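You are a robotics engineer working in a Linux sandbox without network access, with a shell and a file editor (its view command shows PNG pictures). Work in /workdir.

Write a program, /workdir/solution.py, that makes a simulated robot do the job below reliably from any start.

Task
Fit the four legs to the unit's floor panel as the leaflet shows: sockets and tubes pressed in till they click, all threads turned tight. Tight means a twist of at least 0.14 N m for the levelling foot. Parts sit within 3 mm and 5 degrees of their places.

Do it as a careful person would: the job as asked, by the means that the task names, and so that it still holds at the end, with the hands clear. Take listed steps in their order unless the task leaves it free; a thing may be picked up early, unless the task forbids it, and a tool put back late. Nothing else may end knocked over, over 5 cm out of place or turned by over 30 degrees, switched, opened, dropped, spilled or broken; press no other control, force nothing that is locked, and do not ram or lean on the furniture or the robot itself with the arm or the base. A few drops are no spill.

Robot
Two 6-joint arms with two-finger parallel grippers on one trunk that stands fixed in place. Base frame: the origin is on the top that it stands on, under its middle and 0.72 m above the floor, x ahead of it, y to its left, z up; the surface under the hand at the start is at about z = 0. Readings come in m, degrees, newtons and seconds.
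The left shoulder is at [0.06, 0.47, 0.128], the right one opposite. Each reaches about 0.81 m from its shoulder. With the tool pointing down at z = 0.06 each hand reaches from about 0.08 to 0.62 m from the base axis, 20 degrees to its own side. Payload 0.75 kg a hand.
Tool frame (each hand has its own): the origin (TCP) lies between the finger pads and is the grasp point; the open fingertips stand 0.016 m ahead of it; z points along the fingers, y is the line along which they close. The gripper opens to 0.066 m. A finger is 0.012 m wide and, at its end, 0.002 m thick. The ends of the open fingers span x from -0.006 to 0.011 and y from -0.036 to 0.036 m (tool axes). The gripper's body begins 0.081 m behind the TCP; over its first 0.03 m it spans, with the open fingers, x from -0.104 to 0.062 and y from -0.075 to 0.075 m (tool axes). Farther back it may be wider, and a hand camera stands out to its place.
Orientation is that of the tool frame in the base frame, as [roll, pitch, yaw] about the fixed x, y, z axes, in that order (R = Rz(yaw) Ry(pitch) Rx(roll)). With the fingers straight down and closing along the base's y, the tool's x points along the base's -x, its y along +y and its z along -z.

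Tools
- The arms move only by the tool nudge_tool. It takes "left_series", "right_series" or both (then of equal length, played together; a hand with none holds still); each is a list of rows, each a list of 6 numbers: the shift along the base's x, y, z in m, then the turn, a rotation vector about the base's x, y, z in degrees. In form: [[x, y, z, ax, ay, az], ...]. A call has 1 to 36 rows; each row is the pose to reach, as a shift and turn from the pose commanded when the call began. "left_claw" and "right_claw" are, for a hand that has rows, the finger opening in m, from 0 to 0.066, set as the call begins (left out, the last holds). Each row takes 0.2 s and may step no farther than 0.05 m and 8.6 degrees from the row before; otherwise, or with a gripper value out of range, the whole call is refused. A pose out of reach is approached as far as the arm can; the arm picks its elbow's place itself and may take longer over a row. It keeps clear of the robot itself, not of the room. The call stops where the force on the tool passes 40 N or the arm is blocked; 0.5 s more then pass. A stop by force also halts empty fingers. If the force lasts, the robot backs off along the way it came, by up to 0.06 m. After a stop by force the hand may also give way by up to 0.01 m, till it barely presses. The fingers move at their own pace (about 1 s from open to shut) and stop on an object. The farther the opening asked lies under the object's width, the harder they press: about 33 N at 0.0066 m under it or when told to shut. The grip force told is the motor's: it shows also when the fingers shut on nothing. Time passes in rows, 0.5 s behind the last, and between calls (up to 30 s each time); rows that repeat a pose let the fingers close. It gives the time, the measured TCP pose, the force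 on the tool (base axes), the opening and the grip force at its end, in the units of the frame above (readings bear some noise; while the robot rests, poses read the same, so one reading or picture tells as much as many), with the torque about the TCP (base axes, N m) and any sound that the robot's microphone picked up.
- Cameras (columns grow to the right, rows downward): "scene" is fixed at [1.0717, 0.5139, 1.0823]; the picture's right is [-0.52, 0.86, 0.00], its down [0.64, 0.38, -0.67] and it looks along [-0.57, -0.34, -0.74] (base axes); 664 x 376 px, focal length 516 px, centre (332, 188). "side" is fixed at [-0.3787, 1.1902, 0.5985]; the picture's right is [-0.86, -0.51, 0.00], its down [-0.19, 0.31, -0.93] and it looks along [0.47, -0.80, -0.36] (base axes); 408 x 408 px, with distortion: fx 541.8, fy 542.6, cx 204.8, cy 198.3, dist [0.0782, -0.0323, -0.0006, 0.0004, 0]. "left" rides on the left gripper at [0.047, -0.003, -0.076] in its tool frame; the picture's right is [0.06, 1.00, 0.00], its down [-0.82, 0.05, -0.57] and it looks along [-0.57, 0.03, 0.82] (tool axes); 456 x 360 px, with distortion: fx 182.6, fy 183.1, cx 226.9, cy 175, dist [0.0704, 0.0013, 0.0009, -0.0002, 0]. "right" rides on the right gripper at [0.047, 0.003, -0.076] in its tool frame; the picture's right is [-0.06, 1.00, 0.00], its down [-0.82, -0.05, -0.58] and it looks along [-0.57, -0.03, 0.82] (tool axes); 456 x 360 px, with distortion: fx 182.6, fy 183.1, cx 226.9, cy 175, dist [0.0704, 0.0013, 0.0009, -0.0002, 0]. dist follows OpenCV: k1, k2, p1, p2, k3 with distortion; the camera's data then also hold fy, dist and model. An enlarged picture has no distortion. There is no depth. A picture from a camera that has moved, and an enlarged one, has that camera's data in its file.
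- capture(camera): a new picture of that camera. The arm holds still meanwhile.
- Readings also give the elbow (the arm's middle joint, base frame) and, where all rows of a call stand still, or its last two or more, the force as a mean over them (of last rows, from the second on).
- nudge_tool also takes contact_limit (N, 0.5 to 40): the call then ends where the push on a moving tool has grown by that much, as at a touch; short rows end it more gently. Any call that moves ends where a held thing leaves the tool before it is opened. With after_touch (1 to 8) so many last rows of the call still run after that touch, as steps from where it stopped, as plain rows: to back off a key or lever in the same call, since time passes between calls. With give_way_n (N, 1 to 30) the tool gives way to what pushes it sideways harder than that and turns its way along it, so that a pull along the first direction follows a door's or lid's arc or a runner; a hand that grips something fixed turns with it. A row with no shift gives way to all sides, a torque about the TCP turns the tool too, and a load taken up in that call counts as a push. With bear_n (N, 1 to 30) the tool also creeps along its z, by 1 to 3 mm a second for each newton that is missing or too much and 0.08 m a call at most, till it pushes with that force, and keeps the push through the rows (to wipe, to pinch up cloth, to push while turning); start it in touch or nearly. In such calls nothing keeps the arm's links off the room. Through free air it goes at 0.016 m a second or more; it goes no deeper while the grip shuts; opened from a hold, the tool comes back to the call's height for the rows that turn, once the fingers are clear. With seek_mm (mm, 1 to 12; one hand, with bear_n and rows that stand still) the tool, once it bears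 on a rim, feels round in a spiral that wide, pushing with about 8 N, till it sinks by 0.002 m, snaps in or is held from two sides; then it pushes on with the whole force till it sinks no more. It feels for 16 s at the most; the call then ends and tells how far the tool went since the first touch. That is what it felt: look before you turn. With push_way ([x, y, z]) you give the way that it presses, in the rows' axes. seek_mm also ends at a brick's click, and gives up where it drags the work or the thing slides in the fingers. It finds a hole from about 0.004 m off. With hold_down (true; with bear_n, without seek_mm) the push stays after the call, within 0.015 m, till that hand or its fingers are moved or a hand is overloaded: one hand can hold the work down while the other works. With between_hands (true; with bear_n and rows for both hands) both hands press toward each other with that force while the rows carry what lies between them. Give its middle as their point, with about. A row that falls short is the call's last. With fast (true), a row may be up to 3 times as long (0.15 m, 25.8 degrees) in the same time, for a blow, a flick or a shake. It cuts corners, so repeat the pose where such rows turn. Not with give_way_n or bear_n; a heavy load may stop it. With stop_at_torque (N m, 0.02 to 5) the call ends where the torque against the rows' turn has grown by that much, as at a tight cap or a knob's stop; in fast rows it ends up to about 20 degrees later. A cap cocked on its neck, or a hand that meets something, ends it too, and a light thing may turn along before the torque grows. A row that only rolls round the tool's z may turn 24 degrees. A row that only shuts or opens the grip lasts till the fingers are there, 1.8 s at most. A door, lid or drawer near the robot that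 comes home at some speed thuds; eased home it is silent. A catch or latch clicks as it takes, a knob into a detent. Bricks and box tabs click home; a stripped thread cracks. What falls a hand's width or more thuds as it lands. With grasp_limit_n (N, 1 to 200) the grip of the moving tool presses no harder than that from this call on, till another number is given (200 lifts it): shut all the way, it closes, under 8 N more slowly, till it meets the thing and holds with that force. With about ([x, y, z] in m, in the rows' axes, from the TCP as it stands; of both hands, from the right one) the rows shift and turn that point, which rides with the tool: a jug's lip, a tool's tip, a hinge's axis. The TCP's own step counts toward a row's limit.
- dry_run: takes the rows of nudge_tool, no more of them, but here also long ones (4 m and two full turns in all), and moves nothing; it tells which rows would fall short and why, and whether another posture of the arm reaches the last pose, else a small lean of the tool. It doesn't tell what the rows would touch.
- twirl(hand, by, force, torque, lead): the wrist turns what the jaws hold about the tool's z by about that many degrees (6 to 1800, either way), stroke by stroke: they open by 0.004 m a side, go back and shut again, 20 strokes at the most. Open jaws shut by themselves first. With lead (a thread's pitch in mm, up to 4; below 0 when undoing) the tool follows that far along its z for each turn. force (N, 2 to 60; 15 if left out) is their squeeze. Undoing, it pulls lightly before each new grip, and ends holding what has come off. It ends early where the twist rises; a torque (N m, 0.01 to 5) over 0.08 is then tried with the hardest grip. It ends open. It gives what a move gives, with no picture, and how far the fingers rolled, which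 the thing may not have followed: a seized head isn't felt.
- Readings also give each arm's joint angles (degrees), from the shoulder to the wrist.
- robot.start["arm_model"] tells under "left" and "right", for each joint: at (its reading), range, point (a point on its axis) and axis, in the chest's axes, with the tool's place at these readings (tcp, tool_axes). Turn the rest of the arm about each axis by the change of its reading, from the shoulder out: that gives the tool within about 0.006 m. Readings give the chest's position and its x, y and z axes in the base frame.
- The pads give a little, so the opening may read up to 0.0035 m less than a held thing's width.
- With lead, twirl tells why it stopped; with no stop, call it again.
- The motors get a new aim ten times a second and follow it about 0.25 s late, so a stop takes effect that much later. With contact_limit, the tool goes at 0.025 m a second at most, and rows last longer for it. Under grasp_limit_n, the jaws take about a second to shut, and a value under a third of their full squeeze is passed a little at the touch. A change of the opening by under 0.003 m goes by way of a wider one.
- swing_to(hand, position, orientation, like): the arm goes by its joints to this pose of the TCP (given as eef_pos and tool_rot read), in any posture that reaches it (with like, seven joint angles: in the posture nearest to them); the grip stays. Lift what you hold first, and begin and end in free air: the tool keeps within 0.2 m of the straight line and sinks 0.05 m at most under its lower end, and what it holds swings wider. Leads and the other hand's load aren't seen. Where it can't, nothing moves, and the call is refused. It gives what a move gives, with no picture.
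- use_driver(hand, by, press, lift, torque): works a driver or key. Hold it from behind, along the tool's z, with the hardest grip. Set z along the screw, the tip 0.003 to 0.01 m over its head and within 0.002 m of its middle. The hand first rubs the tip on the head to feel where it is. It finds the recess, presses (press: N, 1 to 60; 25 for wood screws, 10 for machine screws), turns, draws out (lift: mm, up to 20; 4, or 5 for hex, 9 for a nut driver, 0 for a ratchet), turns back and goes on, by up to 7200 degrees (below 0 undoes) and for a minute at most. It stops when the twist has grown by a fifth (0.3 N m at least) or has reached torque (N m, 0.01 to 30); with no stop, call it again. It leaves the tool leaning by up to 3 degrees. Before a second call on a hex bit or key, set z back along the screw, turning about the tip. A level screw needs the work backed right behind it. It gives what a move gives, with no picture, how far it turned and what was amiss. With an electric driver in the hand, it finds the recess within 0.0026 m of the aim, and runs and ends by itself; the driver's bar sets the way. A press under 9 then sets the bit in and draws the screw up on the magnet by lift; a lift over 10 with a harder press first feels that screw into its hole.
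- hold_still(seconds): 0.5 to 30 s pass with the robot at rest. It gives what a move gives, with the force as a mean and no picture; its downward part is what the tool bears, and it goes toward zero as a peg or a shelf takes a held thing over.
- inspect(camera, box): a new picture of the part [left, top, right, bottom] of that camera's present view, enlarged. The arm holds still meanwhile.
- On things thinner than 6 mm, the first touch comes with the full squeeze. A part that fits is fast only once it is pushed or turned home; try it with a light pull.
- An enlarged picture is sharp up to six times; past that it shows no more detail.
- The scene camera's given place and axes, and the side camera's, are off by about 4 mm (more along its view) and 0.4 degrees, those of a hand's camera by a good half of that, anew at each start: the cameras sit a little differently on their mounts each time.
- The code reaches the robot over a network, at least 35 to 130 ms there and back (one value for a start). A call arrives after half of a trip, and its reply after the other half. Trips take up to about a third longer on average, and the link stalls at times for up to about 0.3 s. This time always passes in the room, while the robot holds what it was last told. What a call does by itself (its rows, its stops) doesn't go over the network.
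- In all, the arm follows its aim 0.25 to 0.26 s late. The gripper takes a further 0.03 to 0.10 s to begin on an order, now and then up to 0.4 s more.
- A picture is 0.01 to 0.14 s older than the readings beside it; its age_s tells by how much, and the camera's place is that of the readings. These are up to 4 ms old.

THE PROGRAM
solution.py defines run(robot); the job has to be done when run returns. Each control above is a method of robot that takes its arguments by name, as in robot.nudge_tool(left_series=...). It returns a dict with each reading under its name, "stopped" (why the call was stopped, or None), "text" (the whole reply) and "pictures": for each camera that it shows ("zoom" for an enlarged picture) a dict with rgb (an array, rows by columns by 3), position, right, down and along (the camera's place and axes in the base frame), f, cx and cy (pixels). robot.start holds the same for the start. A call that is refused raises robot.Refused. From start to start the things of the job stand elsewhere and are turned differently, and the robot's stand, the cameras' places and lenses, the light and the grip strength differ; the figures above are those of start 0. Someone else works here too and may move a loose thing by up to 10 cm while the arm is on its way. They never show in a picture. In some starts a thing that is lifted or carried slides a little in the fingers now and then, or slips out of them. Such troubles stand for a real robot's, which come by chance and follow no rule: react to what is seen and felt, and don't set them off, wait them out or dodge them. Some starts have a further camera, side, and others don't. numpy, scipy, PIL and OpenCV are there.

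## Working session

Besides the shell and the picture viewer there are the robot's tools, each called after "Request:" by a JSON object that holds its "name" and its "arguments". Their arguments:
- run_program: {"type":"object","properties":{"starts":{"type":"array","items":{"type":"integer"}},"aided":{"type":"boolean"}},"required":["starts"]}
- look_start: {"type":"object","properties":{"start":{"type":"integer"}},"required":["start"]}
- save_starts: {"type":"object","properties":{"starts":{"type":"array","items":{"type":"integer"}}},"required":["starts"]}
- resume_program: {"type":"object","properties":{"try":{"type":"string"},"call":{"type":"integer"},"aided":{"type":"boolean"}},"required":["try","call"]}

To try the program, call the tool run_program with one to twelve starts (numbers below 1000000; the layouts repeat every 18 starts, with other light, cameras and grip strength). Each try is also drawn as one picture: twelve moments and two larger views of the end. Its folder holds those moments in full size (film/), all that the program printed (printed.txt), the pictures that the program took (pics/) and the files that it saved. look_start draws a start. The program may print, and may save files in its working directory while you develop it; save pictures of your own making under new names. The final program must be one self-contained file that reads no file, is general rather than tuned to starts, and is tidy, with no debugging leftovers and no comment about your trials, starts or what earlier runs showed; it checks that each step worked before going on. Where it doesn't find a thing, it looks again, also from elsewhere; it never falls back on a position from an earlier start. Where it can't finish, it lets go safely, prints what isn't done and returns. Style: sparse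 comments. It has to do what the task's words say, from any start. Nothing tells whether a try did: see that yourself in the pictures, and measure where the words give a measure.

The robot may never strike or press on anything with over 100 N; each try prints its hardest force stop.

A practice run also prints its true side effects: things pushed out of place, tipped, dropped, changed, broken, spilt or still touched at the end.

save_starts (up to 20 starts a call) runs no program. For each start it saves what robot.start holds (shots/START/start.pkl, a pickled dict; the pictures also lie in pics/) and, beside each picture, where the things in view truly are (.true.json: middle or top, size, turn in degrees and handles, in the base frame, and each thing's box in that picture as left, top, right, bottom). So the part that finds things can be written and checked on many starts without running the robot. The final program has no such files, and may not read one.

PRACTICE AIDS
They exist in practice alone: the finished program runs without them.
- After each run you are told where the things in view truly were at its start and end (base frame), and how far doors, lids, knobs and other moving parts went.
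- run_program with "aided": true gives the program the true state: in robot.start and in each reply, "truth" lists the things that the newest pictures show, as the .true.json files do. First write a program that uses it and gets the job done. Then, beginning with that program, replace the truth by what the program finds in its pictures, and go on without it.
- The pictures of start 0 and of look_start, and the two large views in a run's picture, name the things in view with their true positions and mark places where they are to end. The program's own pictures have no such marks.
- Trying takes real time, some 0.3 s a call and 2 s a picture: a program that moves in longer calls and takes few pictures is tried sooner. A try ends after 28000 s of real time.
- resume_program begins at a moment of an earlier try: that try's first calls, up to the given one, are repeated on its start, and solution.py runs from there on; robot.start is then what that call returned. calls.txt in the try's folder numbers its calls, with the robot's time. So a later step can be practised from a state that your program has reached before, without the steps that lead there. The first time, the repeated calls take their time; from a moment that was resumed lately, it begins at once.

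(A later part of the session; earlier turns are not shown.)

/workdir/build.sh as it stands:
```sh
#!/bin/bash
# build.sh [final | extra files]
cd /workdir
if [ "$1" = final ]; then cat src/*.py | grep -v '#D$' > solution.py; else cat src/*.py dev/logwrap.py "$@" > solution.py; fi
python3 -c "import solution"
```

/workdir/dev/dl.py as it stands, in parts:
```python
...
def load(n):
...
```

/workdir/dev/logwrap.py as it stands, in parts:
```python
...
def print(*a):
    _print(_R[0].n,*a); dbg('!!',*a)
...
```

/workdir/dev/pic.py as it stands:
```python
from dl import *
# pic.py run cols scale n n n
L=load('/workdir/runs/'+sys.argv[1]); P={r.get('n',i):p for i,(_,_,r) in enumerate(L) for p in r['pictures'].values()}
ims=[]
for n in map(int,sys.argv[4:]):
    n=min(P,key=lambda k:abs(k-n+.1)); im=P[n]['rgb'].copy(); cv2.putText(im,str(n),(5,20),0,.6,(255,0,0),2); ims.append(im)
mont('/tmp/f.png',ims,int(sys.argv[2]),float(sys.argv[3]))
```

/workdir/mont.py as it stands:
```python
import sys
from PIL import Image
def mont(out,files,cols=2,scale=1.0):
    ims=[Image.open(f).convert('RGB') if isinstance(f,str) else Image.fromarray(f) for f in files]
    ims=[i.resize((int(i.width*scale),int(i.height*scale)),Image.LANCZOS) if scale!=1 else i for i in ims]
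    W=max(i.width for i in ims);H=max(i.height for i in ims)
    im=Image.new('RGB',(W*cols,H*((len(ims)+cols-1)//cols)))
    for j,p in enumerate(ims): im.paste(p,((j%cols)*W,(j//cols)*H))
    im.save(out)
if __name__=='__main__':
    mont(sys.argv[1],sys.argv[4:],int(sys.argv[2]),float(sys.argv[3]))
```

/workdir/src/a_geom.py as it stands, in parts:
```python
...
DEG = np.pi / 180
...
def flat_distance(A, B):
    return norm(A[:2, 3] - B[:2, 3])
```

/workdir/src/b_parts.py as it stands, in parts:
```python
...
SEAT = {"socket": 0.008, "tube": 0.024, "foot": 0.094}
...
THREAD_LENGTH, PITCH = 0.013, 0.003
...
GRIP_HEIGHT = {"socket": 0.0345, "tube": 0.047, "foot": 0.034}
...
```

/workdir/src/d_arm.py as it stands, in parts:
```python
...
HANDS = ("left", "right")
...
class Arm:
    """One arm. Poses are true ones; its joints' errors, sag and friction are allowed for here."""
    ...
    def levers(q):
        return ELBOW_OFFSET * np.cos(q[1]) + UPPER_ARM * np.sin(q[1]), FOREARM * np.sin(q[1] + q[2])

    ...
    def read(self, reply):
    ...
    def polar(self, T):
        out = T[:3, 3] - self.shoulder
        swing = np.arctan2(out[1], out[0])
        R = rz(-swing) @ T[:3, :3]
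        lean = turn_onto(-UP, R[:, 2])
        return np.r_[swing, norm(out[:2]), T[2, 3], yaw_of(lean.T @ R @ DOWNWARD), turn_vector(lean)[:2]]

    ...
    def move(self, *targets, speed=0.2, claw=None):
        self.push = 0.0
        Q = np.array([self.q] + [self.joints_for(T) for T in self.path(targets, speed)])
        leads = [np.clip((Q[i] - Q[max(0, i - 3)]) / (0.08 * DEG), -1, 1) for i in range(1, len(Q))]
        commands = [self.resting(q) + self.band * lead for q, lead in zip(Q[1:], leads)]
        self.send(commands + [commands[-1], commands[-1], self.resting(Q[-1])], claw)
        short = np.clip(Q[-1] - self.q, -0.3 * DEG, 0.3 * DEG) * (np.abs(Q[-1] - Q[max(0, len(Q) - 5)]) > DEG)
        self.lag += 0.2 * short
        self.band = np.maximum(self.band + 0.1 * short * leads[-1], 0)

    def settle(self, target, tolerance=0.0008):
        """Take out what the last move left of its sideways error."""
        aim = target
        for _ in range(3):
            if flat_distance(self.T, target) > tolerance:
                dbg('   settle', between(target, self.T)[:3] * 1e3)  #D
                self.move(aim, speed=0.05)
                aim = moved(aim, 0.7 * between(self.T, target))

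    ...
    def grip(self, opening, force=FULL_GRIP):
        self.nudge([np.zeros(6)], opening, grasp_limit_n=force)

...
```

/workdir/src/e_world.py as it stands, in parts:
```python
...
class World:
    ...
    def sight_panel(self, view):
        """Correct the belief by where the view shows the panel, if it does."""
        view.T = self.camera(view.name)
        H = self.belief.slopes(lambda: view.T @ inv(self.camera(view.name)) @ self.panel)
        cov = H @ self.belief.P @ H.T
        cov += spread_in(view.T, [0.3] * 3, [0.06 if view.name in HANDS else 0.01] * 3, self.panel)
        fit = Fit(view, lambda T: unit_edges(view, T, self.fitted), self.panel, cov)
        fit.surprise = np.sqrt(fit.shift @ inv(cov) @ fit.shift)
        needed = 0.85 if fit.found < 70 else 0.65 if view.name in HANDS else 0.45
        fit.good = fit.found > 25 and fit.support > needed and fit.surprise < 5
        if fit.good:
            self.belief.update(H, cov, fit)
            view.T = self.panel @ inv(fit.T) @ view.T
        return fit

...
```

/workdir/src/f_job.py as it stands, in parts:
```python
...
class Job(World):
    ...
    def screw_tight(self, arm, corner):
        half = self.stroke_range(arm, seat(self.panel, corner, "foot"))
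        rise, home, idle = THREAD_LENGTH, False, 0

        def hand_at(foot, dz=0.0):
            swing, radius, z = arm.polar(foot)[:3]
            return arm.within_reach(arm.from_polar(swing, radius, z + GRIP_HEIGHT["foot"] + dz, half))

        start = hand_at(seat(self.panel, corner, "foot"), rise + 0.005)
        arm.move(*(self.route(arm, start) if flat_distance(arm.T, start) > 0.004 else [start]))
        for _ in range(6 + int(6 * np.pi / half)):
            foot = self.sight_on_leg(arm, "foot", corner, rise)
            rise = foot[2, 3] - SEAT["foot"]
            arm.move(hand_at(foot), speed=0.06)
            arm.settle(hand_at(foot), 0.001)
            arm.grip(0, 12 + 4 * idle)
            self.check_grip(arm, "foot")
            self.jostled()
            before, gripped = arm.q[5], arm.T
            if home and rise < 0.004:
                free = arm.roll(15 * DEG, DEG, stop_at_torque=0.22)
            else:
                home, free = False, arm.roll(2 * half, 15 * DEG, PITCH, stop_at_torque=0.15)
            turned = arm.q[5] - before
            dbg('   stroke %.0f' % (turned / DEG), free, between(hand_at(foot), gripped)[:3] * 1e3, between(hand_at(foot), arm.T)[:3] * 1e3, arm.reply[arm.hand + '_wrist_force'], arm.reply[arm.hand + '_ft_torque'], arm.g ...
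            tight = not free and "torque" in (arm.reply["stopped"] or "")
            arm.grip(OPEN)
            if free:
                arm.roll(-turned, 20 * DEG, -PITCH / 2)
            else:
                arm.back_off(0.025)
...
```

View /workdir/runs/013_start17/film.png

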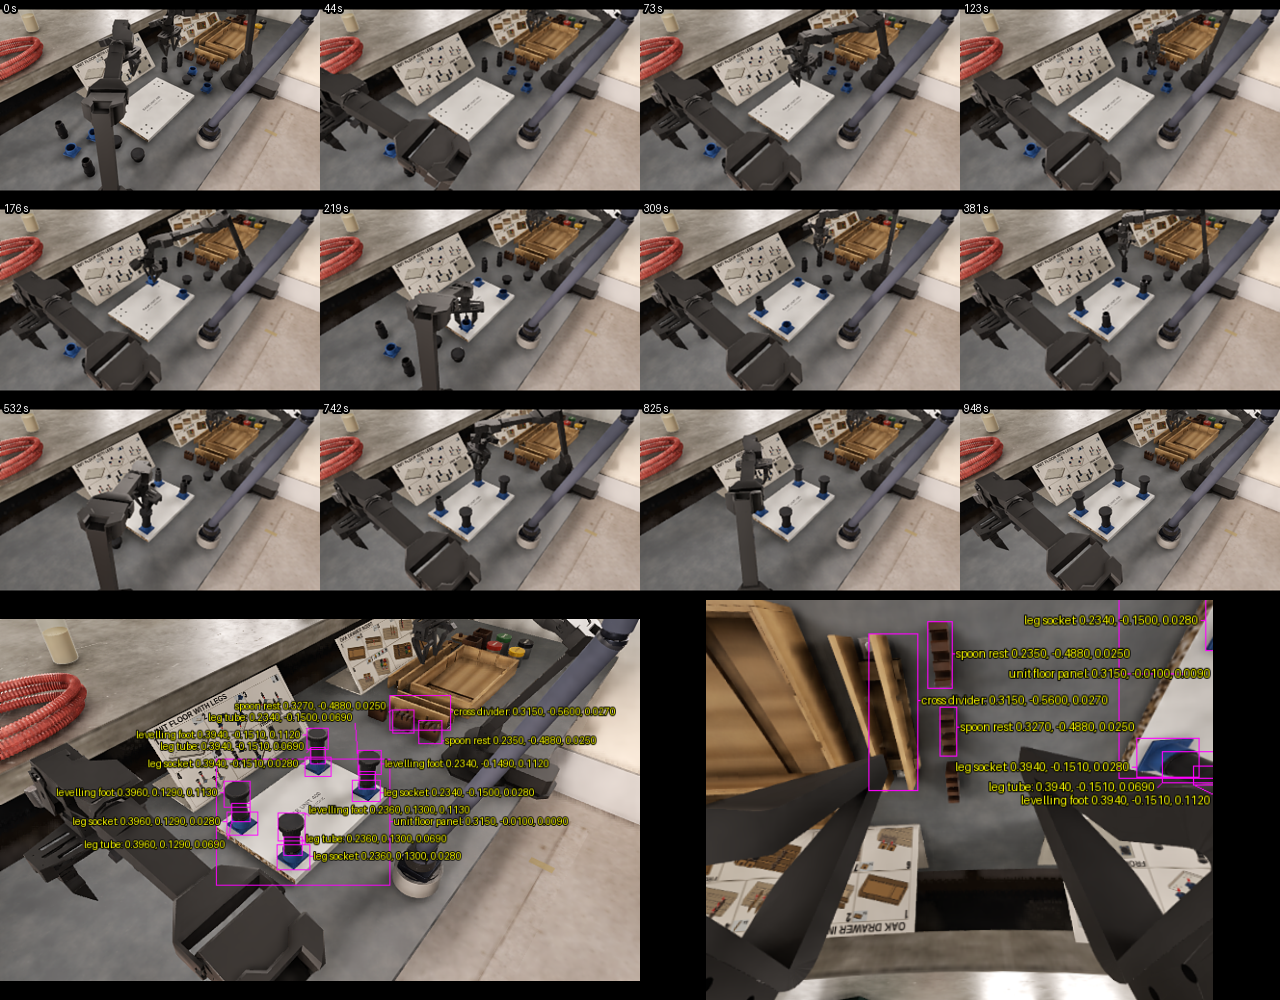

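```bash
cd /workdir; python3 - <<'E'
s=open('src/f_job.py').read()
s=s.replace("arm.grip(0, 12 + 4 * idle)","arm.grip(0, 12 + 4 * idle + 8 * home)")
s=s.replace("free = arm.roll(15 * DEG, DEG, stop_at_torque=0.22)","free = arm.roll(24 * DEG, DEG, stop_at_torque=0.35)")
s=s.replace("rise, home, idle = THREAD_LENGTH, False, 0","rise, home, idle, roll = THREAD_LENGTH, False, 0, half")
s=s.replace('z + GRIP_HEIGHT["foot"] + dz, half))','z + GRIP_HEIGHT["foot"] + dz, roll))')
s=s.replace('''            rise = foot[2, 3] - SEAT["foot"]
''','''            rise = foot[2, 3] - SEAT["foot"]
            home = home and rise < 0.004
            roll = max(arm.polar(arm.T)[3], 24 * DEG - half) if home else half
''')
s=s.replace("            if home and rise < 0.004:\n","            if home:\n").replace("home, free = False, arm.roll(2","free = arm.roll(2")
open('src/f_job.py','w').write(s)
s=open('src/d_arm.py').read()
s=s.replace('''            if flat_distance(self.T, target) > tolerance:''','''            if flat_distance(self.T, target) > tolerance or abs(self.T - target)[2, 3] > 0.0025:''').replace("of its sideways error","of its error")
s=s.replace('''        short = np.clip(Q[-1]''','''        self.robot.log[-1][2]['mv'] = (self.hand, Q, leads[-1], self.q, self.lag.copy(), self.band.copy())  #D
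        short = np.clip(Q[-1]''')
open('src/d_arm.py','w').write(s)
s=open('src/e_world.py').read()
s=s.replace("fit.found > 25 and fit.support","fit.found > 20 and fit.support")
open('src/e_world.py','w').write(s)
E
./build.sh
```

```text
(no output)
```

Request:
{"name": "run_program", "arguments": {"starts": [22,26,27,30,20,33,24,28], "aided": true}}

```text
start 22: the program ran to its end; ended at 970 s after 523 calls; force stops 0; side effects: none; picture: runs/014_start22/film.png
truly, at the start (base frame, m): unit floor panel middle [0.244, 0.227, 0.009], turned -11.0 degrees; leg socket middle [0.209, 0.497, 0.02], turned -168.0 degrees; leg tube middle [0.28, 0.454, 0.045], turned -95.0 degrees; levelling foot middle [0.363, 0.434, 0.018], turned 177.0 degrees; leg socket middle [0.101, 0.002, 0.02], turned 21.0 degrees; leg tube middle [0.156, -0.088, 0.045], turned -156.0 degrees; levelling foot middle [0.245, 0.017, 0.018], turned -109.0 degrees; leg socket middle [0.31, 0.58, 0.02], turned 131.0 degrees; leg tube middle [0.429, 0.608, 0.045], turned 72.0 degrees; levelling foot middle [0.136, 0.599, 0.018], turned -55.0 degrees; leg socket middle [0.457, -0.003, 0.02], turned -87.0 degrees; leg tube middle [0.363, -0.045, 0.045], turned -7.0 degrees; levelling foot middle [0.342, -0.128, 0.018], turned -76.0 degrees; cross divider middle [0.315, -0.354, 0.027], turned 0.0 degrees; long divider middle [0.45, -0.61, 0.027], turned -90.0 degrees; long divider middle [0.492, -0.61, 0.027], turned -90.0 degrees
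truly, at the end (base frame, m): unit floor panel middle [0.236, 0.24, 0.009], turned -13.0 degrees; leg socket middle [0.355, 0.132, 0.028], turned 167.0 degrees; leg tube middle [0.355, 0.132, 0.069], turned -149.0 degrees; levelling foot middle [0.355, 0.132, 0.113], turned -168.0 degrees; leg socket middle [0.39, 0.288, 0.029], turned -13.0 degrees; leg tube middle [0.389, 0.288, 0.07], turned -107.0 degrees; levelling foot middle [0.387, 0.288, 0.113], turned -68.0 degrees; leg socket middle [0.082, 0.193, 0.028], turned -13.0 degrees; leg tube middle [0.082, 0.194, 0.069], turned -34.0 degrees; levelling foot middle [0.082, 0.194, 0.113], turned 126.0 degrees; leg socket middle [0.117, 0.349, 0.028], turned -103.0 degrees; leg tube middle [0.117, 0.349, 0.069], turned -20.0 degrees; levelling foot middle [0.117, 0.349, 0.113], turned -103.0 degrees; cross divider middle [0.315, -0.354, 0.027], turned 0.0 degrees; oak drawer insert middle [0.295, -0.61, 0.028], turned -90.0 degrees; cross divider middle [0.315, -0.31, 0.027], turned 0.0 degrees
146 Setback: the left arm was stopped: out of reach
155 Setback: the left arm was stopped: out of reach
523 [3, 3, 3, 3]

start 26: the program ran to its end; ended at 1057 s after 571 calls; force stops 0; side effects: none; picture: runs/014_start26/film.png
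truly, at the start (base frame, m): unit floor panel middle [0.263, 0.077, 0.009], turned 179.0 degrees; leg socket middle [0.451, 0.296, 0.02], turned 54.0 degrees; leg tube middle [0.235, 0.272, 0.045], turned 108.0 degrees; levelling foot middle [0.339, 0.26, 0.018], turned -32.0 degrees; leg socket middle [0.247, -0.278, 0.02], turned 4.0 degrees; leg tube middle [0.186, -0.35, 0.045], turned -80.0 degrees; levelling foot middle [0.154, -0.173, 0.018], turned -85.0 degrees; leg socket middle [0.127, 0.35, 0.02], turned 118.0 degrees; leg tube middle [0.499, 0.437, 0.045], turned 106.0 degrees; levelling foot middle [0.287, 0.348, 0.018], turned -169.0 degrees; leg socket middle [0.375, -0.227, 0.02], turned 37.0 degrees; leg tube middle [0.512, -0.248, 0.045], turned -98.0 degrees; levelling foot middle [0.25, -0.143, 0.018], turned -54.0 degrees; leaflet middle [0.596, 0.108, 0.092], turned -89.0 degrees
truly, at the end (base frame, m): unit floor panel middle [0.259, 0.07, 0.009], turned 177.0 degrees; leg socket middle [0.403, 0.144, 0.028], turned 87.0 degrees; leg tube middle [0.403, 0.144, 0.069], turned 73.0 degrees; levelling foot middle [0.403, 0.144, 0.112], turned -136.0 degrees; leg socket middle [0.116, -0.004, 0.028], turned -3.0 degrees; leg tube middle [0.116, -0.004, 0.069], turned -82.0 degrees; levelling foot middle [0.116, -0.004, 0.112], turned -114.0 degrees; leg socket middle [0.123, 0.156, 0.028], turned 87.0 degrees; leg tube middle [0.123, 0.156, 0.069], turned 15.0 degrees; levelling foot middle [0.123, 0.156, 0.112], turned 147.0 degrees; leg socket middle [0.396, -0.017, 0.028], turned 177.0 degrees; leg tube middle [0.396, -0.017, 0.07], turned 30.0 degrees; levelling foot middle [0.396, -0.018, 0.113], turned -160.0 degrees; cross divider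 middle [0.315, -0.51, 0.027], turned 0.0 degrees; spoon rest middle [0.235, -0.438, 0.025], turned 0.0 degrees; spoon rest middle [0.327, -0.438, 0.025], turned 0.0 degrees
571 [3, 3, 3, 3]

start 27: the program ran to its end; ended at 1100 s after 592 calls; force stops 0; side effects: none; picture: runs/014_start27/film.png
truly, at the start (base frame, m): unit floor panel middle [0.281, 0.119, 0.009], turned -164.0 degrees; leg socket middle [0.25, 0.348, 0.02], turned 40.0 degrees; leg tube middle [0.144, 0.334, 0.045], turned -76.0 degrees; levelling foot middle [0.367, 0.354, 0.018], turned 79.0 degrees; leg socket middle [0.068, -0.191, 0.02], turned 116.0 degrees; leg tube middle [0.374, -0.161, 0.045], turned -120.0 degrees; levelling foot middle [0.249, -0.131, 0.018], turned 107.0 degrees; leg socket middle [0.233, 0.486, 0.02], turned 138.0 degrees; leg tube middle [0.152, 0.552, 0.055], turned 120.0 degrees; levelling foot middle [0.448, 0.47, 0.018], turned 152.0 degrees; leg socket middle [0.523, -0.281, 0.02], turned 83.0 degrees; leg tube middle [0.461, -0.125, 0.045], turned -48.0 degrees; levelling foot middle [0.159, -0.131, 0.018], turned -133.0 degrees; leaflet middle [0.599, 0.14, 0.092], turned -90.0 degrees; spoon rest middle [0.327, -0.338, 0.025], turned 0.0 degrees; spoon rest middle [0.235, -0.338, 0.025], turned 0.0 degrees
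truly, at the end (base frame, m): unit floor panel middle [0.278, 0.123, 0.009], turned -163.0 degrees; leg socket middle [0.12, 0.159, 0.028], turned 17.0 degrees; leg tube middle [0.12, 0.159, 0.069], turned -83.0 degrees; levelling foot middle [0.12, 0.159, 0.113], turned 8.0 degrees; leg socket middle [0.388, 0.24, 0.028], turned 107.0 degrees; leg tube middle [0.168, 0.004, 0.071], turned -89.0 degrees; levelling foot middle [0.434, 0.088, 0.113], turned -43.0 degrees; leg socket middle [0.435, 0.087, 0.028], turned 17.0 degrees; leg tube middle [0.388, 0.241, 0.07], turned -1.0 degrees; levelling foot middle [0.388, 0.241, 0.113], turned 62.0 degrees; leg socket middle [0.167, 0.005, 0.03], turned 107.0 degrees; leg tube middle [0.435, 0.088, 0.069], turned -2.0 degrees; levelling foot middle [0.168, 0.004, 0.114], turned -146.0 degrees; cross divider middle [0.315, -0.454, 0.027], turned 0.0 degrees; cross divider middle [0.315, -0.41, 0.027], turned 0.0 degrees; spoon rest middle [0.235, -0.338, 0.025], turned 0.0 degrees
592 [3, 3, 3, 3]

start 30: the program ran to its end; ended at 969 s after 521 calls; force stops 0; side effects: none; picture: runs/014_start30/film.png
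truly, at the start (base frame, m): unit floor panel middle [0.351, 0.02, 0.009], turned -88.0 degrees; leg socket middle [0.11, 0.3, 0.02], turned 73.0 degrees; leg tube middle [0.588, 0.406, 0.045], turned -175.0 degrees; levelling foot middle [0.446, 0.33, 0.018], turned 37.0 degrees; leg socket middle [0.059, -0.134, 0.02], turned 131.0 degrees; leg tube middle [0.566, -0.291, 0.045], turned -121.0 degrees; levelling foot middle [0.128, 0.165, 0.018], turned -149.0 degrees; leg socket middle [0.28, 0.44, 0.02], turned 99.0 degrees; leg tube middle [0.37, 0.476, 0.045], turned -129.0 degrees; levelling foot middle [0.342, 0.312, 0.018], turned -8.0 degrees; leg socket middle [0.21, -0.328, 0.02], turned -112.0 degrees; leg tube middle [0.34, -0.308, 0.045], turned -110.0 degrees; levelling foot middle [0.294, -0.226, 0.018], turned -56.0 degrees; leaflet middle [0.591, 0.057, 0.092], turned -90.0 degrees
truly, at the end (base frame, m): unit floor panel middle [0.351, 0.02, 0.009], turned -89.0 degrees; leg socket middle [0.267, 0.158, 0.028], turned 91.0 degrees; leg tube middle [0.267, 0.158, 0.069], turned 140.0 degrees; levelling foot middle [0.267, 0.158, 0.112], turned -50.0 degrees; leg socket middle [0.434, -0.118, 0.028], turned 91.0 degrees; leg tube middle [0.434, -0.118, 0.069], turned -95.0 degrees; levelling foot middle [0.434, -0.118, 0.113], turned 60.0 degrees; leg socket middle [0.427, 0.162, 0.028], turned 1.0 degrees; leg tube middle [0.427, 0.162, 0.069], turned 128.0 degrees; levelling foot middle [0.427, 0.162, 0.112], turned -43.0 degrees; leg socket middle [0.275, -0.122, 0.028], turned -89.0 degrees; leg tube middle [0.275, -0.123, 0.07], turned -84.0 degrees; levelling foot middle [0.275, -0.123, 0.113], turned -13.0 degrees; cross divider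 middle [0.315, -0.51, 0.027], turned 0.0 degrees; spoon rest middle [0.235, -0.438, 0.025], turned 0.0 degrees; spoon rest middle [0.327, -0.438, 0.025], turned 0.0 degrees
521 [3, 3, 3, 3]

start 20: the program ran to its end; ended at 949 s after 515 calls; force stops 0; side effects: none; picture: runs/014_start20/film.png
truly, at the start (base frame, m): unit floor panel middle [0.319, 0.052, 0.009], turned -90.0 degrees; leg socket middle [0.466, 0.418, 0.02], turned 139.0 degrees; leg tube middle [0.348, 0.331, 0.045], turned -91.0 degrees; levelling foot middle [0.37, 0.431, 0.018], turned 2.0 degrees; leg socket middle [0.095, -0.084, 0.02], turned -72.0 degrees; leg tube middle [0.267, -0.177, 0.045], turned -168.0 degrees; levelling foot middle [0.101, 0.03, 0.018], turned 55.0 degrees; leg socket middle [0.258, 0.3, 0.02], turned -75.0 degrees; leg tube middle [0.158, 0.283, 0.045], turned -135.0 degrees; levelling foot middle [0.244, 0.39, 0.018], turned 166.0 degrees; leg socket middle [0.606, -0.279, 0.02], turned 92.0 degrees; leg tube middle [0.155, -0.239, 0.045], turned 172.0 degrees; levelling foot middle [0.258, -0.359, 0.018], turned 124.0 degrees; spoon rest middle [0.419, -0.438, 0.025], turned 0.0 degrees; spoon rest middle [0.327, -0.438, 0.025], turned 0.0 degrees; cross divider middle [0.315, -0.51, 0.027], turned 0.0 degrees
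truly, at the end (base frame, m): unit floor panel middle [0.31, 0.049, 0.009], turned -92.0 degrees; leg socket middle [0.236, 0.192, 0.028], turned 88.0 degrees; leg tube middle [0.236, 0.192, 0.069], turned -122.0 degrees; levelling foot middle [0.395, 0.185, 0.113], turned 10.0 degrees; leg socket middle [0.384, -0.095, 0.028], turned -2.0 degrees; leg tube middle [0.224, -0.088, 0.07], turned -155.0 degrees; levelling foot middle [0.384, -0.095, 0.113], turned 96.0 degrees; leg socket middle [0.395, 0.185, 0.028], turned 178.0 degrees; leg tube middle [0.395, 0.185, 0.07], turned 144.0 degrees; levelling foot middle [0.236, 0.192, 0.113], turned 133.0 degrees; leg socket middle [0.224, -0.088, 0.028], turned 178.0 degrees; leg tube middle [0.384, -0.095, 0.069], turned 178.0 degrees; levelling foot middle [0.223, -0.089, 0.113], turned 133.0 degrees; cross divider middle [0.315, -0.51, 0.027], turned 0.0 degrees; spoon rest middle [0.235, -0.438, 0.025], turned 0.0 degrees; spoon rest middle [0.327, -0.438, 0.025], turned 0.0 degrees
126 Setback: the socket is not in the right hand
136 Setback: the socket is not in the right hand
515 [3, 3, 3, 3]

start 33: the program ran to its end; ended at 883 s after 478 calls; force stops 0; side effects: none; picture: runs/014_start33/film.png
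truly, at the start (base frame, m): unit floor panel middle [0.315, 0.04, 0.009], turned -90.0 degrees; leg socket middle [0.496, 0.411, 0.02], turned -150.0 degrees; leg tube middle [0.377, 0.311, 0.045], turned -129.0 degrees; levelling foot middle [0.051, 0.27, 0.018], turned -53.0 degrees; leg socket middle [0.204, -0.195, 0.02], turned -56.0 degrees; leg tube middle [0.524, -0.285, 0.045], turned 18.0 degrees; levelling foot middle [0.048, -0.099, 0.018], turned 46.0 degrees; leg socket middle [0.294, 0.399, 0.02], turned 144.0 degrees; leg tube middle [0.473, 0.088, 0.045], turned -179.0 degrees; levelling foot middle [0.277, 0.302, 0.018], turned -126.0 degrees; leg socket middle [0.212, -0.35, 0.02], turned -88.0 degrees; leg tube middle [0.41, -0.286, 0.045], turned 172.0 degrees; levelling foot middle [0.603, -0.335, 0.018], turned 107.0 degrees; leaflet middle [0.597, 0.021, 0.092], turned -91.0 degrees; spoon rest middle [0.327, -0.438, 0.025], turned 0.0 degrees; spoon rest middle [0.419, -0.438, 0.025], turned 0.0 degrees
truly, at the end (base frame, m): unit floor panel middle [0.314, 0.038, 0.009], turned -91.0 degrees; leg socket middle [0.237, 0.18, 0.028], turned 179.0 degrees; leg tube middle [0.397, 0.177, 0.069], turned -162.0 degrees; levelling foot middle [0.397, 0.177, 0.113], turned 0.0 degrees; leg socket middle [0.391, -0.103, 0.028], turned -91.0 degrees; leg tube middle [0.231, -0.1, 0.069], turned 31.0 degrees; levelling foot middle [0.391, -0.103, 0.113], turned 0.0 degrees; leg socket middle [0.397, 0.177, 0.028], turned 89.0 degrees; leg tube middle [0.237, 0.18, 0.069], turned -78.0 degrees; levelling foot middle [0.237, 0.18, 0.113], turned -144.0 degrees; leg socket middle [0.231, -0.1, 0.028], turned -91.0 degrees; leg tube middle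 [0.391, -0.103, 0.069], turned -144.0 degrees; levelling foot middle [0.231, -0.1, 0.113], turned 149.0 degrees; cross divider middle [0.315, -0.51, 0.027], turned 0.0 degrees; spoon rest middle [0.235, -0.438, 0.025], turned 0.0 degrees; spoon rest middle [0.327, -0.438, 0.025], turned 0.0 degrees
478 [3, 3, 3, 3]

start 24: the program ran to its end; ended at 1025 s after 575 calls; force stops 0; side effects: none; picture: runs/014_start24/film.png
truly, at the start (base frame, m): unit floor panel middle [0.249, 0.06, 0.009], turned 1.0 degrees; leg socket middle [0.458, 0.322, 0.02], turned -124.0 degrees; leg tube middle [0.28, 0.377, 0.045], turned 51.0 degrees; levelling foot middle [0.197, 0.29, 0.018], turned -52.0 degrees; leg socket middle [0.218, -0.161, 0.02], turned 81.0 degrees; leg tube middle [0.293, -0.217, 0.045], turned 99.0 degrees; levelling foot middle [0.136, -0.332, 0.018], turned 78.0 degrees; leg socket middle [0.192, 0.388, 0.02], turned 85.0 degrees; leg tube middle [0.351, 0.32, 0.045], turned -166.0 degrees; levelling foot middle [0.541, 0.432, 0.018], turned 174.0 degrees; leg socket middle [0.417, -0.359, 0.02], turned 85.0 degrees; leg tube middle [0.341, -0.15, 0.045], turned -107.0 degrees; levelling foot middle [0.448, -0.273, 0.018], turned -144.0 degrees; leaflet middle [0.557, 0.013, 0.092], turned -94.0 degrees; spoon rest middle [0.327, -0.438, 0.025], turned 0.0 degrees; spoon rest middle [0.419, -0.438, 0.025], turned 0.0 degrees
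truly, at the end (base frame, m): unit floor panel middle [0.248, 0.06, 0.009], turned -1.0 degrees; leg socket middle [0.389, 0.138, 0.028], turned 89.0 degrees; leg tube middle [0.389, 0.138, 0.069], turned 34.0 degrees; levelling foot middle [0.389, 0.138, 0.112], turned -69.0 degrees; leg socket middle [0.107, -0.018, 0.028], turned -1.0 degrees; leg tube middle [0.107, -0.019, 0.069], turned 84.0 degrees; levelling foot middle [0.107, -0.019, 0.113], turned 59.0 degrees; leg socket middle [0.109, 0.142, 0.028], turned 89.0 degrees; leg tube middle [0.109, 0.141, 0.069], turned 162.0 degrees; levelling foot middle [0.109, 0.141, 0.113], turned 88.0 degrees; leg socket middle [0.387, -0.022, 0.028], turned 179.0 degrees; leg tube middle [0.386, -0.023, 0.069], turned -15.0 degrees; levelling foot middle [0.386, -0.023, 0.113], turned 7.0 degrees; cross divider middle [0.315, -0.51, 0.027], turned 0.0 degrees; spoon rest middle [0.235, -0.438, 0.025], turned 0.0 degrees; spoon rest middle [0.327, -0.438, 0.025], turned 0.0 degrees
575 [3, 3, 3, 3]

start 28: the program ran to its end; ended at 964 s after 502 calls; force stops 0; side effects: none; picture: runs/014_start28/film.png
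truly, at the start (base frame, m): unit floor panel middle [0.346, 0.021, 0.009], turned -89.0 degrees; leg socket middle [0.555, 0.35, 0.02], turned -66.0 degrees; leg tube middle [0.316, 0.257, 0.045], turned -88.0 degrees; levelling foot middle [0.118, 0.343, 0.018], turned 156.0 degrees; leg socket middle [0.499, -0.267, 0.02], turned -31.0 degrees; leg tube middle [0.371, -0.312, 0.045], turned -167.0 degrees; levelling foot middle [0.252, -0.285, 0.018], turned -65.0 degrees; leg socket middle [0.285, 0.465, 0.02], turned -72.0 degrees; leg tube middle [0.132, 0.245, 0.045], turned -16.0 degrees; levelling foot middle [0.113, 0.164, 0.018], turned 51.0 degrees; leg socket middle [0.099, 0.015, 0.02], turned -55.0 degrees; leg tube middle [0.498, -0.399, 0.045], turned -22.0 degrees; levelling foot middle [0.248, -0.373, 0.018], turned -92.0 degrees; leaflet middle [0.596, 0.057, 0.092], turned -95.0 degrees; spoon rest middle [0.327, -0.438, 0.025], turned 0.0 degrees; spoon rest middle [0.235, -0.438, 0.025], turned 0.0 degrees
truly, at the end (base frame, m): unit floor panel middle [0.344, 0.02, 0.009], turned -91.0 degrees; leg socket middle [0.266, 0.16, 0.028], turned -91.0 degrees; leg tube middle [0.266, 0.16, 0.069], turned -103.0 degrees; levelling foot middle [0.266, 0.16, 0.113], turned 157.0 degrees; leg socket middle [0.263, -0.119, 0.028], turned -1.0 degrees; leg tube middle [0.423, -0.121, 0.069], turned -50.0 degrees; levelling foot middle [0.423, -0.121, 0.113], turned -100.0 degrees; leg socket middle [0.426, 0.159, 0.028], turned 179.0 degrees; leg tube middle [0.425, 0.159, 0.07], turned -33.0 degrees; levelling foot middle [0.425, 0.159, 0.113], turned 77.0 degrees; leg socket middle [0.423, -0.121, 0.028], turned 89.0 degrees; leg tube middle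 [0.263, -0.119, 0.069], turned 17.0 degrees; levelling foot middle [0.263, -0.119, 0.113], turned -96.0 degrees; cross divider middle [0.315, -0.51, 0.027], turned 0.0 degrees; spoon rest middle [0.235, -0.438, 0.025], turned 0.0 degrees; spoon rest middle [0.327, -0.438, 0.025], turned 0.0 degrees
502 [3, 3, 3, 3]
```

```bash
cd /workdir; cp -r src /workdir/dev/src_v1; awk '$1>=116 && $1<=150' runs/014_start20/dbg.txt | cut -c1-150; echo; awk '$1>=135 && $1<=168' runs/014_start22/dbg.txt | cut -c1-150; cat > dev/tr.py <<'E'
from dl import *
# tr.py run name x y : history of the thing that ends nearest to x y
L=pickle.load(open('/workdir/runs/'+sys.argv[1]+'/log.pkl','rb')); last=None; p=np.array(list(map(float,sys.argv[3:5])))
for nm,k,r in L:
    for t in r.get('truth',[]):
        if sys.argv[2] in t['name'] and np.linalg.norm(t['centre'][:2]-p)<.03 and (t['centre'][2],t['tilt'])!=last:
            last=(t['centre'][2],t['tilt']); print(r.get('n'),last,end='; ')
E
cd dev; python3 tr.py 014_start27 socket .167 .005
```

```text
118    on leg True [ 0.09  0.1  -0.17 -0.11  0.08  0.07] 232 1.00
118 CK socket [ 0.61 -0.28] right 3 right t=219 wall=386
119    option 0 cost 0.00 polar [19.13  0.58  0.03  0.    0.    0.  ]
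123    table fit [-1.58 -0.78 -0.   -0.07 -0.34  2.32] 256 0.99
124    settle [2.38 0.5  4.21]
126    gripped 0.0508 [-0.22 -0.37 -1.54] 32.4
126 !! Setback: the socket is not in the right hand
127 CK socket [ 0.61 -0.28] right 3 right t=234 wall=405
128    option 0 cost 0.00 polar [18.98  0.58  0.03 -0.    0.    0.  ]
132    table fit [ -2.2   -1.21  -0.22   0.1   -0.33 -10.84] 284 0.96
133    settle [0.77 0.2  4.12]
134    settle [-0.38 -0.26  3.52]
136    gripped 0.0508 [ 0.71  0.98 -1.1 ] 33.1
136 !! Setback: the socket is not in the right hand
137 CK socket [ 0.61 -0.28] right 3 right t=248 wall=425
138    option 0 cost 0.00 polar [18.96  0.58  0.03 -0.    0.    0.  ]
142    table fit [-0.02  0.34  0.11  0.03 -0.48 19.11] 291 0.99
144    gripped 0.0418 [-1.04 -0.01  4.85] 32.5
145    option 0 cost 0.02 polar [64.34  0.42  0.05 25.7  -0.14  0.54]
147    held fit [ 0.65  0.32 35.42] [ 0.15 -0.23] [-0.31  0.38  3.92 -0.4   0.33 -0.01] 164 1.00 0.0418
149    near [ 0.02 -0.51 -0.43 -0.22  0.08 -0.16]
150    lower 5 [-0.18 -0.52  5.43 -0.06  0.    0.18] [0.2, -1.5, 11.8] 0.0418 []

136    table fit [-0.31 -0.8  -0.13 -0.34  0.03  3.35] 229 1.00
138    gripped 0.0413 [ 0.5  -0.03  0.25] 33.3
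139    option 0 cost 0.29 polar [-65.93   0.15   0.04   2.51   0.61  -8.57]
141    held fit [ 6.91  0.02 34.44] [-8.37  0.38] [ 0.37 -0.69 -0.08 -0.23  0.05  0.03] 145 1.00 0.0413
143    settle [-0.2   0.82 -1.2 ]
144    near [-0.15  0.55  0.17  0.02  0.01  0.05]
145    lower 5 [0.1  1.   4.3  0.52 0.29 0.43] [-2.7, 3.4, 14.9] 0.0413 []
146 !! Setback: the left arm was stopped: out of reach
149    option 0 cost 0.30 polar [-65.95   0.15   0.04   2.48   0.74  -8.38]
151    held fit [ 5.18 -0.15 34.39] [-4.18  0.76] [ 0.61 -1.61  0.28 -3.93 -1.57 -0.94] 147 1.00 0.0413
151    panel? left True 151 1.00 3.9 [-5.05  9.67  0.05 -0.04 -0.   -1.05]
153    settle [-0.83  0.21 -0.82]
154    near [ 0.02  0.04  0.72 -0.21 -0.24 -0.1 ]
155 !! Setback: the left arm was stopped: out of reach
158    option 0 cost 0.42 polar [-65.11   0.14   0.04   1.49   0.87  -4.16]
160    held fit [ 5.92  1.26 37.15] [-21.17  -0.84] [ 1.05  1.15 -2.78 16.15  6.96 -3.48] 68 0.46 0.041
160    held fit [-6.43 -0.51 34.61] [24.47  1.66] [  4.88 -10.52   0.6  -26.03 -13.87  -6.64] 158 0.96 0.041
162    near [ 0.65 -0.1  -1.25 -0.15 -0.13 -0.02]
163    lower 5 [-0.23  0.3   4.97  0.03  0.08 -0.11] [0.8, -0.5, 12.7] 0.041 []
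164    lower 14 [-0.2   0.39  1.07  0.31  0.2  -0.16] [-0.1, -1.5, 15.4] 0.041 []
165    lower 20 [-0.11  0.44 -0.32  0.12  0.09 -0.1 ] [-1.3, -2.0, 23.8] 0.041 ['heard: snap']
166    lower 14 [-0.26  0.78 -0.67  0.25  0.07  0.06] [-1.1, 0.8, 23.2] 0.041 []
125 (0.046, 0); 126 (0.042, 0); 127 (0.034, 0); 128 (0.029, 0); 129 (0.028, 0); 439 (0.029, 1); 447 (0.03, 1); 454 (0.03, 0); 465 (0.03, 1); 
```

```bash
cd /workdir; awk '$1>=400 && $1<=470' runs/014_start27/dbg.txt | cut -c1-150; cd dev; python3 - <<'E'
from dl import *
L=pickle.load(open('/workdir/runs/014_start22/log.pkl','rb'))
for n in(145,146,147,148,155,156,157,159):
    nm,k,r=L[n]; print(n,nm,r['time'],r['left_eef_pos'],r['left_joint angles'],r['left_wrist_force'],[l[:260] for l in r['text'].split('\n') if 'reach' in l])
L=pickle.load(open('/workdir/runs/014_start27/log.pkl','rb'))
for n in range(460,470):
    nm,k,r=L[n]; print(n,nm,r['time'],r['right_eef_pos'],r['right_wrist_force'],r['right_finger_gap'])
E
```

```text
402    on leg True [ 0.28  0.   -0.39  0.64  0.68 -0.1 ] 123 0.73
403    settle [ 0.85 -1.04 -0.51]
406    stroke 9 False [0.45 0.42 0.14] [0.43 0.38 0.05] [0.2, -1.6, 1.4] [0.08, 0.08, -0.06] 0.0532 ['stopped in row 12 (left hand): the torque grew b
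413    on leg True [-0.44  1.4  -1.38  1.21 -0.54 -0.04] 116 0.63
413 CK foot [ 0.16 -0.13] right 2 right t=762 wall=1240
416    option 0 cost 0.01 polar [73.5   0.35  0.03 15.    0.    0.  ]
420    table fit [-2.23  0.31  0.3  -0.74  0.52  3.  ] 163 0.95
422    gripped 0.0534 [ 0.24 -0.96 -2.19] 22.8
423    option 0 cost 0.00 polar [76.89  0.49  0.13 -4.88 -0.53 -0.5 ]
425    held fit [ 0.74 -0.11 31.88] [-0.96  0.34] [ 0.16  0.14 -0.06 -0.65 -0.66 -0.  ] 110 1.00 0.0534
427    near [-0.14  0.62 -1.82 -0.11 -0.1   0.13]
428    lower 1 [ 0.89  0.32 11.88  0.11 -0.16 -0.03] [0.7, 4.8, 7.2] 0.0534 []
433    on leg True [-1.42 -0.5   8.72  3.61 -3.31  0.09] 131 0.78
434    settle [ 1.14  0.62 -0.94]
435    settle [ 0.75 -0.81 -3.42]
436    settle [1.32 2.28 1.84]
439    stroke 299 True [-0.01 -1.02 -0.57] [ 0.93 -0.91 -2.06] [-0.1, -1.8, -0.1] [0.25, -0.22, 0.11] 0.052 []
442    on leg True [-3.19 -0.11  7.    2.06 -2.93  0.1 ] 122 0.82
443    settle [ 1.75  0.26 -2.05]
444    settle [ 1.82  0.41 -0.91]
447    stroke 299 True [ 0.15 -0.12  1.15] [-1.04 -2.11 -0.75] [-2.1, -4.8, -0.1] [0.1, 0.19, 0.09] 0.0532 []
450    on leg True [-0.83  0.12  8.75  0.85  0.19  0.22] 103 0.79
451    settle [ 1.39 -0.66  0.13]
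454    stroke 299 True [0.53 0.05 0.51] [ 0.33 -0.24 -1.73] [-1.7, -5.3, 0.8] [0.14, -0.06, 0.11] 0.0534 []
457    on leg True [-0.95  0.38  6.27  0.27  0.63  0.07] 100 0.75
460    stroke 299 True [ 0.18 -0.32 -0.2 ] [ 0.91 -0.   -2.08] [0.7, -0.7, 0.9] [0.03, -0.09, 0.12] 0.0536 []
463    on leg True [-0.75  0.51  3.79  0.19  0.19 -0.11] 100 0.76
466    stroke 242 False [0.51 0.36 1.51] [ 1.49 -0.52 -0.  ] [-1.7, 0.1, 0.0] [0.17, -0.05, -0.37] 0.0539 ['stopped in row 18 (right hand): the torque
470    on leg True [ 2.25 -0.8  -0.93  0.21  2.63  0.03] 135 0.73
145 nudge_tool 256.0 [0.1152, 0.3297, 0.0466] [66.3, -36.8, 0.0, 159.0, 2.3, 49.6, 5.7] [-2.7, 3.4, 14.9] []
146 nudge_tool 257.0 [0.1149, 0.3299, 0.0455] [66.6, -36.5, 0.0, 159.1, 2.0, 49.4, 6.1] [-1.5, 4.1, 18.5] ["left hand out of reach, approached as far as the arm can: row 2 (row 2: the arm would meet the robot's body; short by 0.003 m and 0.0 degrees)"]
147 nudge_tool 258.6 [0.1111, 0.3399, 0.0625] [66.8, -40.0, 0.0, 156.7, 1.4, 57.8, 5.9] [1.5, 0.6, -5.4] []
148 swing_to 259.5 [0.1117, 0.3387, 0.0637] [66.8, -40.0, 0.0, 156.5, 1.5, 57.9, 5.9] [-1.0, -1.5, 2.7] []
155 nudge_tool 270.1 [0.111, 0.3409, 0.0495] [65.7, -37.2, 0.0, 158.2, 2.3, 54.6, 5.1] [0.7, -4.8, 5.2] ["left hand out of reach, approached as far as the arm can: row 5 (row 5: the arm would meet the robot's body; short by 0.004 m and 0.0 degrees)"]
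156 nudge_tool 271.7 [0.107, 0.3454, 0.0729] [65.9, -41.4, 0.0, 155.1, 2.6, 63.0, 5.0] [-0.3, -0.7, -5.8] []
157 swing_to 272.5 [0.107, 0.3447, 0.0736] [65.9, -41.4, 0.0, 155.0, 2.7, 63.0, 5.0] [-1.1, 0.4, 1.4] []
159 nudge_tool 275.2 [0.1313, 0.3051, 0.0653] [64.5, -29.0, 0.0, 150.0, 2.3, 54.4, 3.6] [1.7, 0.8, -1.6] []
460 nudge_tool 863.6 [0.1646, -0.0021, 0.1321] [0.7, -0.7, 0.9] 0.0536
461 nudge_tool 864.6 [0.1648, -0.0012, 0.1325] [0.8, 3.2, -0.1] 0.066
462 nudge_tool 868.2 [0.164, -0.0016, 0.1309] [1.0, 2.2, -0.3] 0.066Traceback (most recent call last):
  File "<stdin>", line 7, in <module>
KeyError: 'time'
```

```bash
cd /workdir/dev; python3 pic.py 014_start27 4 0.9 433 442 450 413; python3 - <<'E'
from dl import *
L=pickle.load(open('/workdir/runs/014_start27/log.pkl','rb'))
for n in range(471,484):
    nm,k,r=L[n]
    if 'time' in r: print(n,nm,r['time'],r['right_eef_pos'],r['right_wrist_force'],r['right_finger_gap'])
    else: print([(t['centre'],t['tilt']) for t in r.get('truth',[]) if np.linalg.norm(np.array(t['centre'][:2])-[.167,.005])<.02])
E
```

```text
471 nudge_tool 882.4 [0.1668, -0.0034, 0.1299] [-1.7, -6.2, -1.8] 0.066
472 nudge_tool 884.0 [0.1683, -0.0018, 0.1288] [-1.4, -0.2, 0.6] 0.066
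473 nudge_tool 885.7 [0.1675, -0.0033, 0.1264] [0.7, 1.3, -0.1] 0.066
474 nudge_tool 887.3 [0.1665, -0.0015, 0.1291] [-0.7, 0.5, 0.1] 0.066
475 nudge_tool 888.7 [0.1665, -0.0018, 0.1292] [-1.5, -5.2, -0.2] 0.0536
476 nudge_tool 891.5 [0.1664, -0.0019, 0.1291] [-0.4, 2.3, 0.5] 0.0536
477 nudge_tool 892.6 [0.1664, -0.0019, 0.1291] [0.2, 1.8, 0.1] 0.066
478 nudge_tool 894.2 [0.1657, -0.0042, 0.1452] [-0.2, 0.2, -3.5] 0.066
479 swing_to 895.0 [0.1658, -0.004, 0.1454] [1.7, 4.5, -0.1] 0.066
480 nudge_tool 896.8 [0.1673, -0.004, 0.1455] [1.1, 7.1, -0.5] 0.0534
481 nudge_tool 898.8 [0.1673, -0.0045, 0.1448] [0.7, 3.7, 14.1] 0.0536
482 nudge_tool 900.6 [0.167, -0.002, 0.1564] [1.5, 5.9, 0.0] 0.066
[([0.166, 0.003, 0.071], 1), ([0.166, 0.004, 0.03], 1), ([0.166, 0.002, 0.114], 1)]
```

View /tmp/f.png

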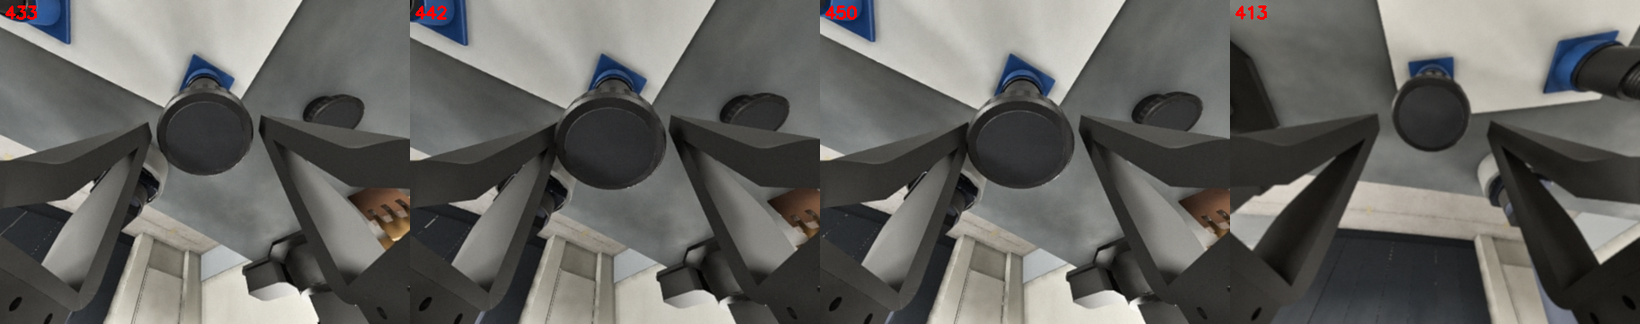

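```bash
cd /workdir/dev; cat > mv.py <<'E'
from lib import *
np.set_printoptions(precision=2)
for s in(20,27,22,33):
    L=pickle.load(open('/workdir/runs/014_start%d/log.pkl'%s,'rb'))
    for h in HANDS:
        M=[r['mv'] for _,_,r in L if 'mv' in r and r['mv'][0]==h]
        q=np.array([m[1][-1] for m in M]); e=np.array([m[3]-m[1][-1] for m in M])/DEG; lead=np.array([m[2] for m in M]); lag=np.array([m[4] for m in M])/DEG; band=np.array([m[5] for m in M])/DEG
        d=np.array([m[1][-1]-m[1][max(0,len(m[1])-5)] for m in M])/DEG
        up,fo=Arm.levers(q.T)
        print(s,h,'rms',np.sqrt((e**2).mean(0)),'lag',lag[-1],'band',band[-1])
        for j in(0,1,2):
            y=(lag+band*lead-e)[:,j]; big=np.abs(d[:,j])>1; sm=(np.abs(lead[:,j])==1)&~big
            A=np.c_[np.ones(len(y)),up,fo-.27,lead[:,j]*big,lead[:,j]*sm]; k=big|sm
            x=np.linalg.lstsq(A[k],y[k],rcond=None)[0]; print('    j',j,x,'res big %.2f small %.2f'%((A@x-y)[big].std(),(A@x-y)[sm].std()),big.sum(),sm.sum())
E
python3 mv.py
```

```text
20 left rms [0.16 0.27 0.52 0.12 0.31 0.2 ] lag [ 0.16  0.21 -0.04  0.    0.09 -0.14] band [0.25 0.52 0.51 0.21 0.12 0.37]
    j 0 [ 0.09 -0.06 -0.29  0.21  0.26] res big 0.21 small 0.10 31 31
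    j 1 [ 0.07 -0.59  3.49  0.53  0.58] res big 0.26 small 0.23 50 32
    j 2 [ 0.01  1.41 -6.07  0.29  0.45] res big 0.60 small 0.21 55 29
20 right rms [0.12 0.26 0.35 0.17 0.25 0.18] lag [ 0.    0.17 -0.29  0.    0.14  0.01] band [0.24 0.61 0.37 0.21 0.26 0.38]
    j 0 [ 0.13 -0.25 -4.6   0.22  0.22] res big 0.12 small 0.12 26 30
    j 1 [-0.05  0.49  4.51  0.64  0.59] res big 0.28 small 0.15 55 33
    j 2 [-0.09 -0.46 -0.34  0.39  0.38] res big 0.39 small 0.19 62 27
27 left rms [0.17 0.26 0.28 0.12 0.21 0.23] lag [-0.01  0.34 -0.31 -0.04  0.26 -0.16] band [0.23 0.69 0.47 0.23 0.12 0.22]
    j 0 [-0.02  0.04 -0.7   0.28  0.28] res big 0.20 small 0.16 39 41
    j 1 [0.   0.45 5.87 0.61 0.63] res big 0.28 small 0.20 68 53
    j 2 [-0.16 -0.7  -1.62  0.51  0.43] res big 0.27 small 0.25 74 57
27 right rms [0.2  0.31 0.39 0.11 0.3  0.22] lag [-0.07 -0.02 -0.33  0.02  0.25 -0.  ] band [0.37 0.51 0.48 0.22 0.18 0.4 ]
    j 0 [ 0.01  0.42 -3.8   0.41  0.33] res big 0.26 small 0.11 25 29
    j 1 [ 0.18 -0.94 -0.08  0.61  0.69] res big 0.28 small 0.22 49 37
    j 2 [-0.27  0.62  3.07  0.55  0.42] res big 0.42 small 0.25 56 32
22 left rms [0.17 0.22 0.29 0.09 0.22 0.2 ] lag [ 0.07  0.21 -0.07  0.02  0.02 -0.  ] band [0.26 0.57 0.46 0.2  0.23 0.33]
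    j 0 [-0.02  0.09  0.78  0.27  0.28] res big 0.21 small 0.15 43 50
    j 1 [0.05 0.22 2.4  0.47 0.48] res big 0.22 small 0.17 89 61
    j 2 [-0.06  0.28 -0.26  0.42  0.48] res big 0.28 small 0.28 96 51
22 right rms [0.13 0.25 0.25 0.12 0.15 0.18] lag [ 0.09  0.26 -0.28  0.    0.06 -0.1 ] band [0.19 0.6  0.55 0.21 0.18 0.39]
    j 0 [ 0.16 -0.69 -3.87  0.21  0.23] res big 0.11 small 0.08 14 4
    j 1 [ 0.26  0.34 -1.46  0.57  0.47] res big 0.19 small 0.15 18 4
    j 2 [-0.28 -0.25  4.45  0.56  0.53] res big 0.21 small 0.05 18 3
33 left rms [0.12 0.2  0.17 0.11 0.16 0.19] lag [-0.07  0.05 -0.11  0.    0.14 -0.02] band [0.32 0.5  0.49 0.21 0.17 0.35]
    j 0 [-0.07  0.22  1.67  0.3   0.28] res big 0.15 small 0.09 29 16
    j 1 [0.06 0.68 3.87 0.52 0.52] res big 0.17 small 0.11 48 30
    j 2 [-0.12 -0.44 -0.93  0.49  0.42] res big 0.17 small 0.12 51 30
33 right rms [0.11 0.21 0.21 0.12 0.19 0.14] lag [-0.01  0.1  -0.17  0.    0.17 -0.04] band [0.29 0.68 0.48 0.21 0.24 0.28]
    j 0 [-0.07  0.54 -0.43  0.3   0.31] res big 0.13 small 0.07 27 20
    j 1 [ 0.06 -0.38  4.71  0.66  0.66] res big 0.22 small 0.13 49 29
    j 2 [-0.23  0.32  2.52  0.48  0.31] res big 0.18 small 0.16 56 22
```

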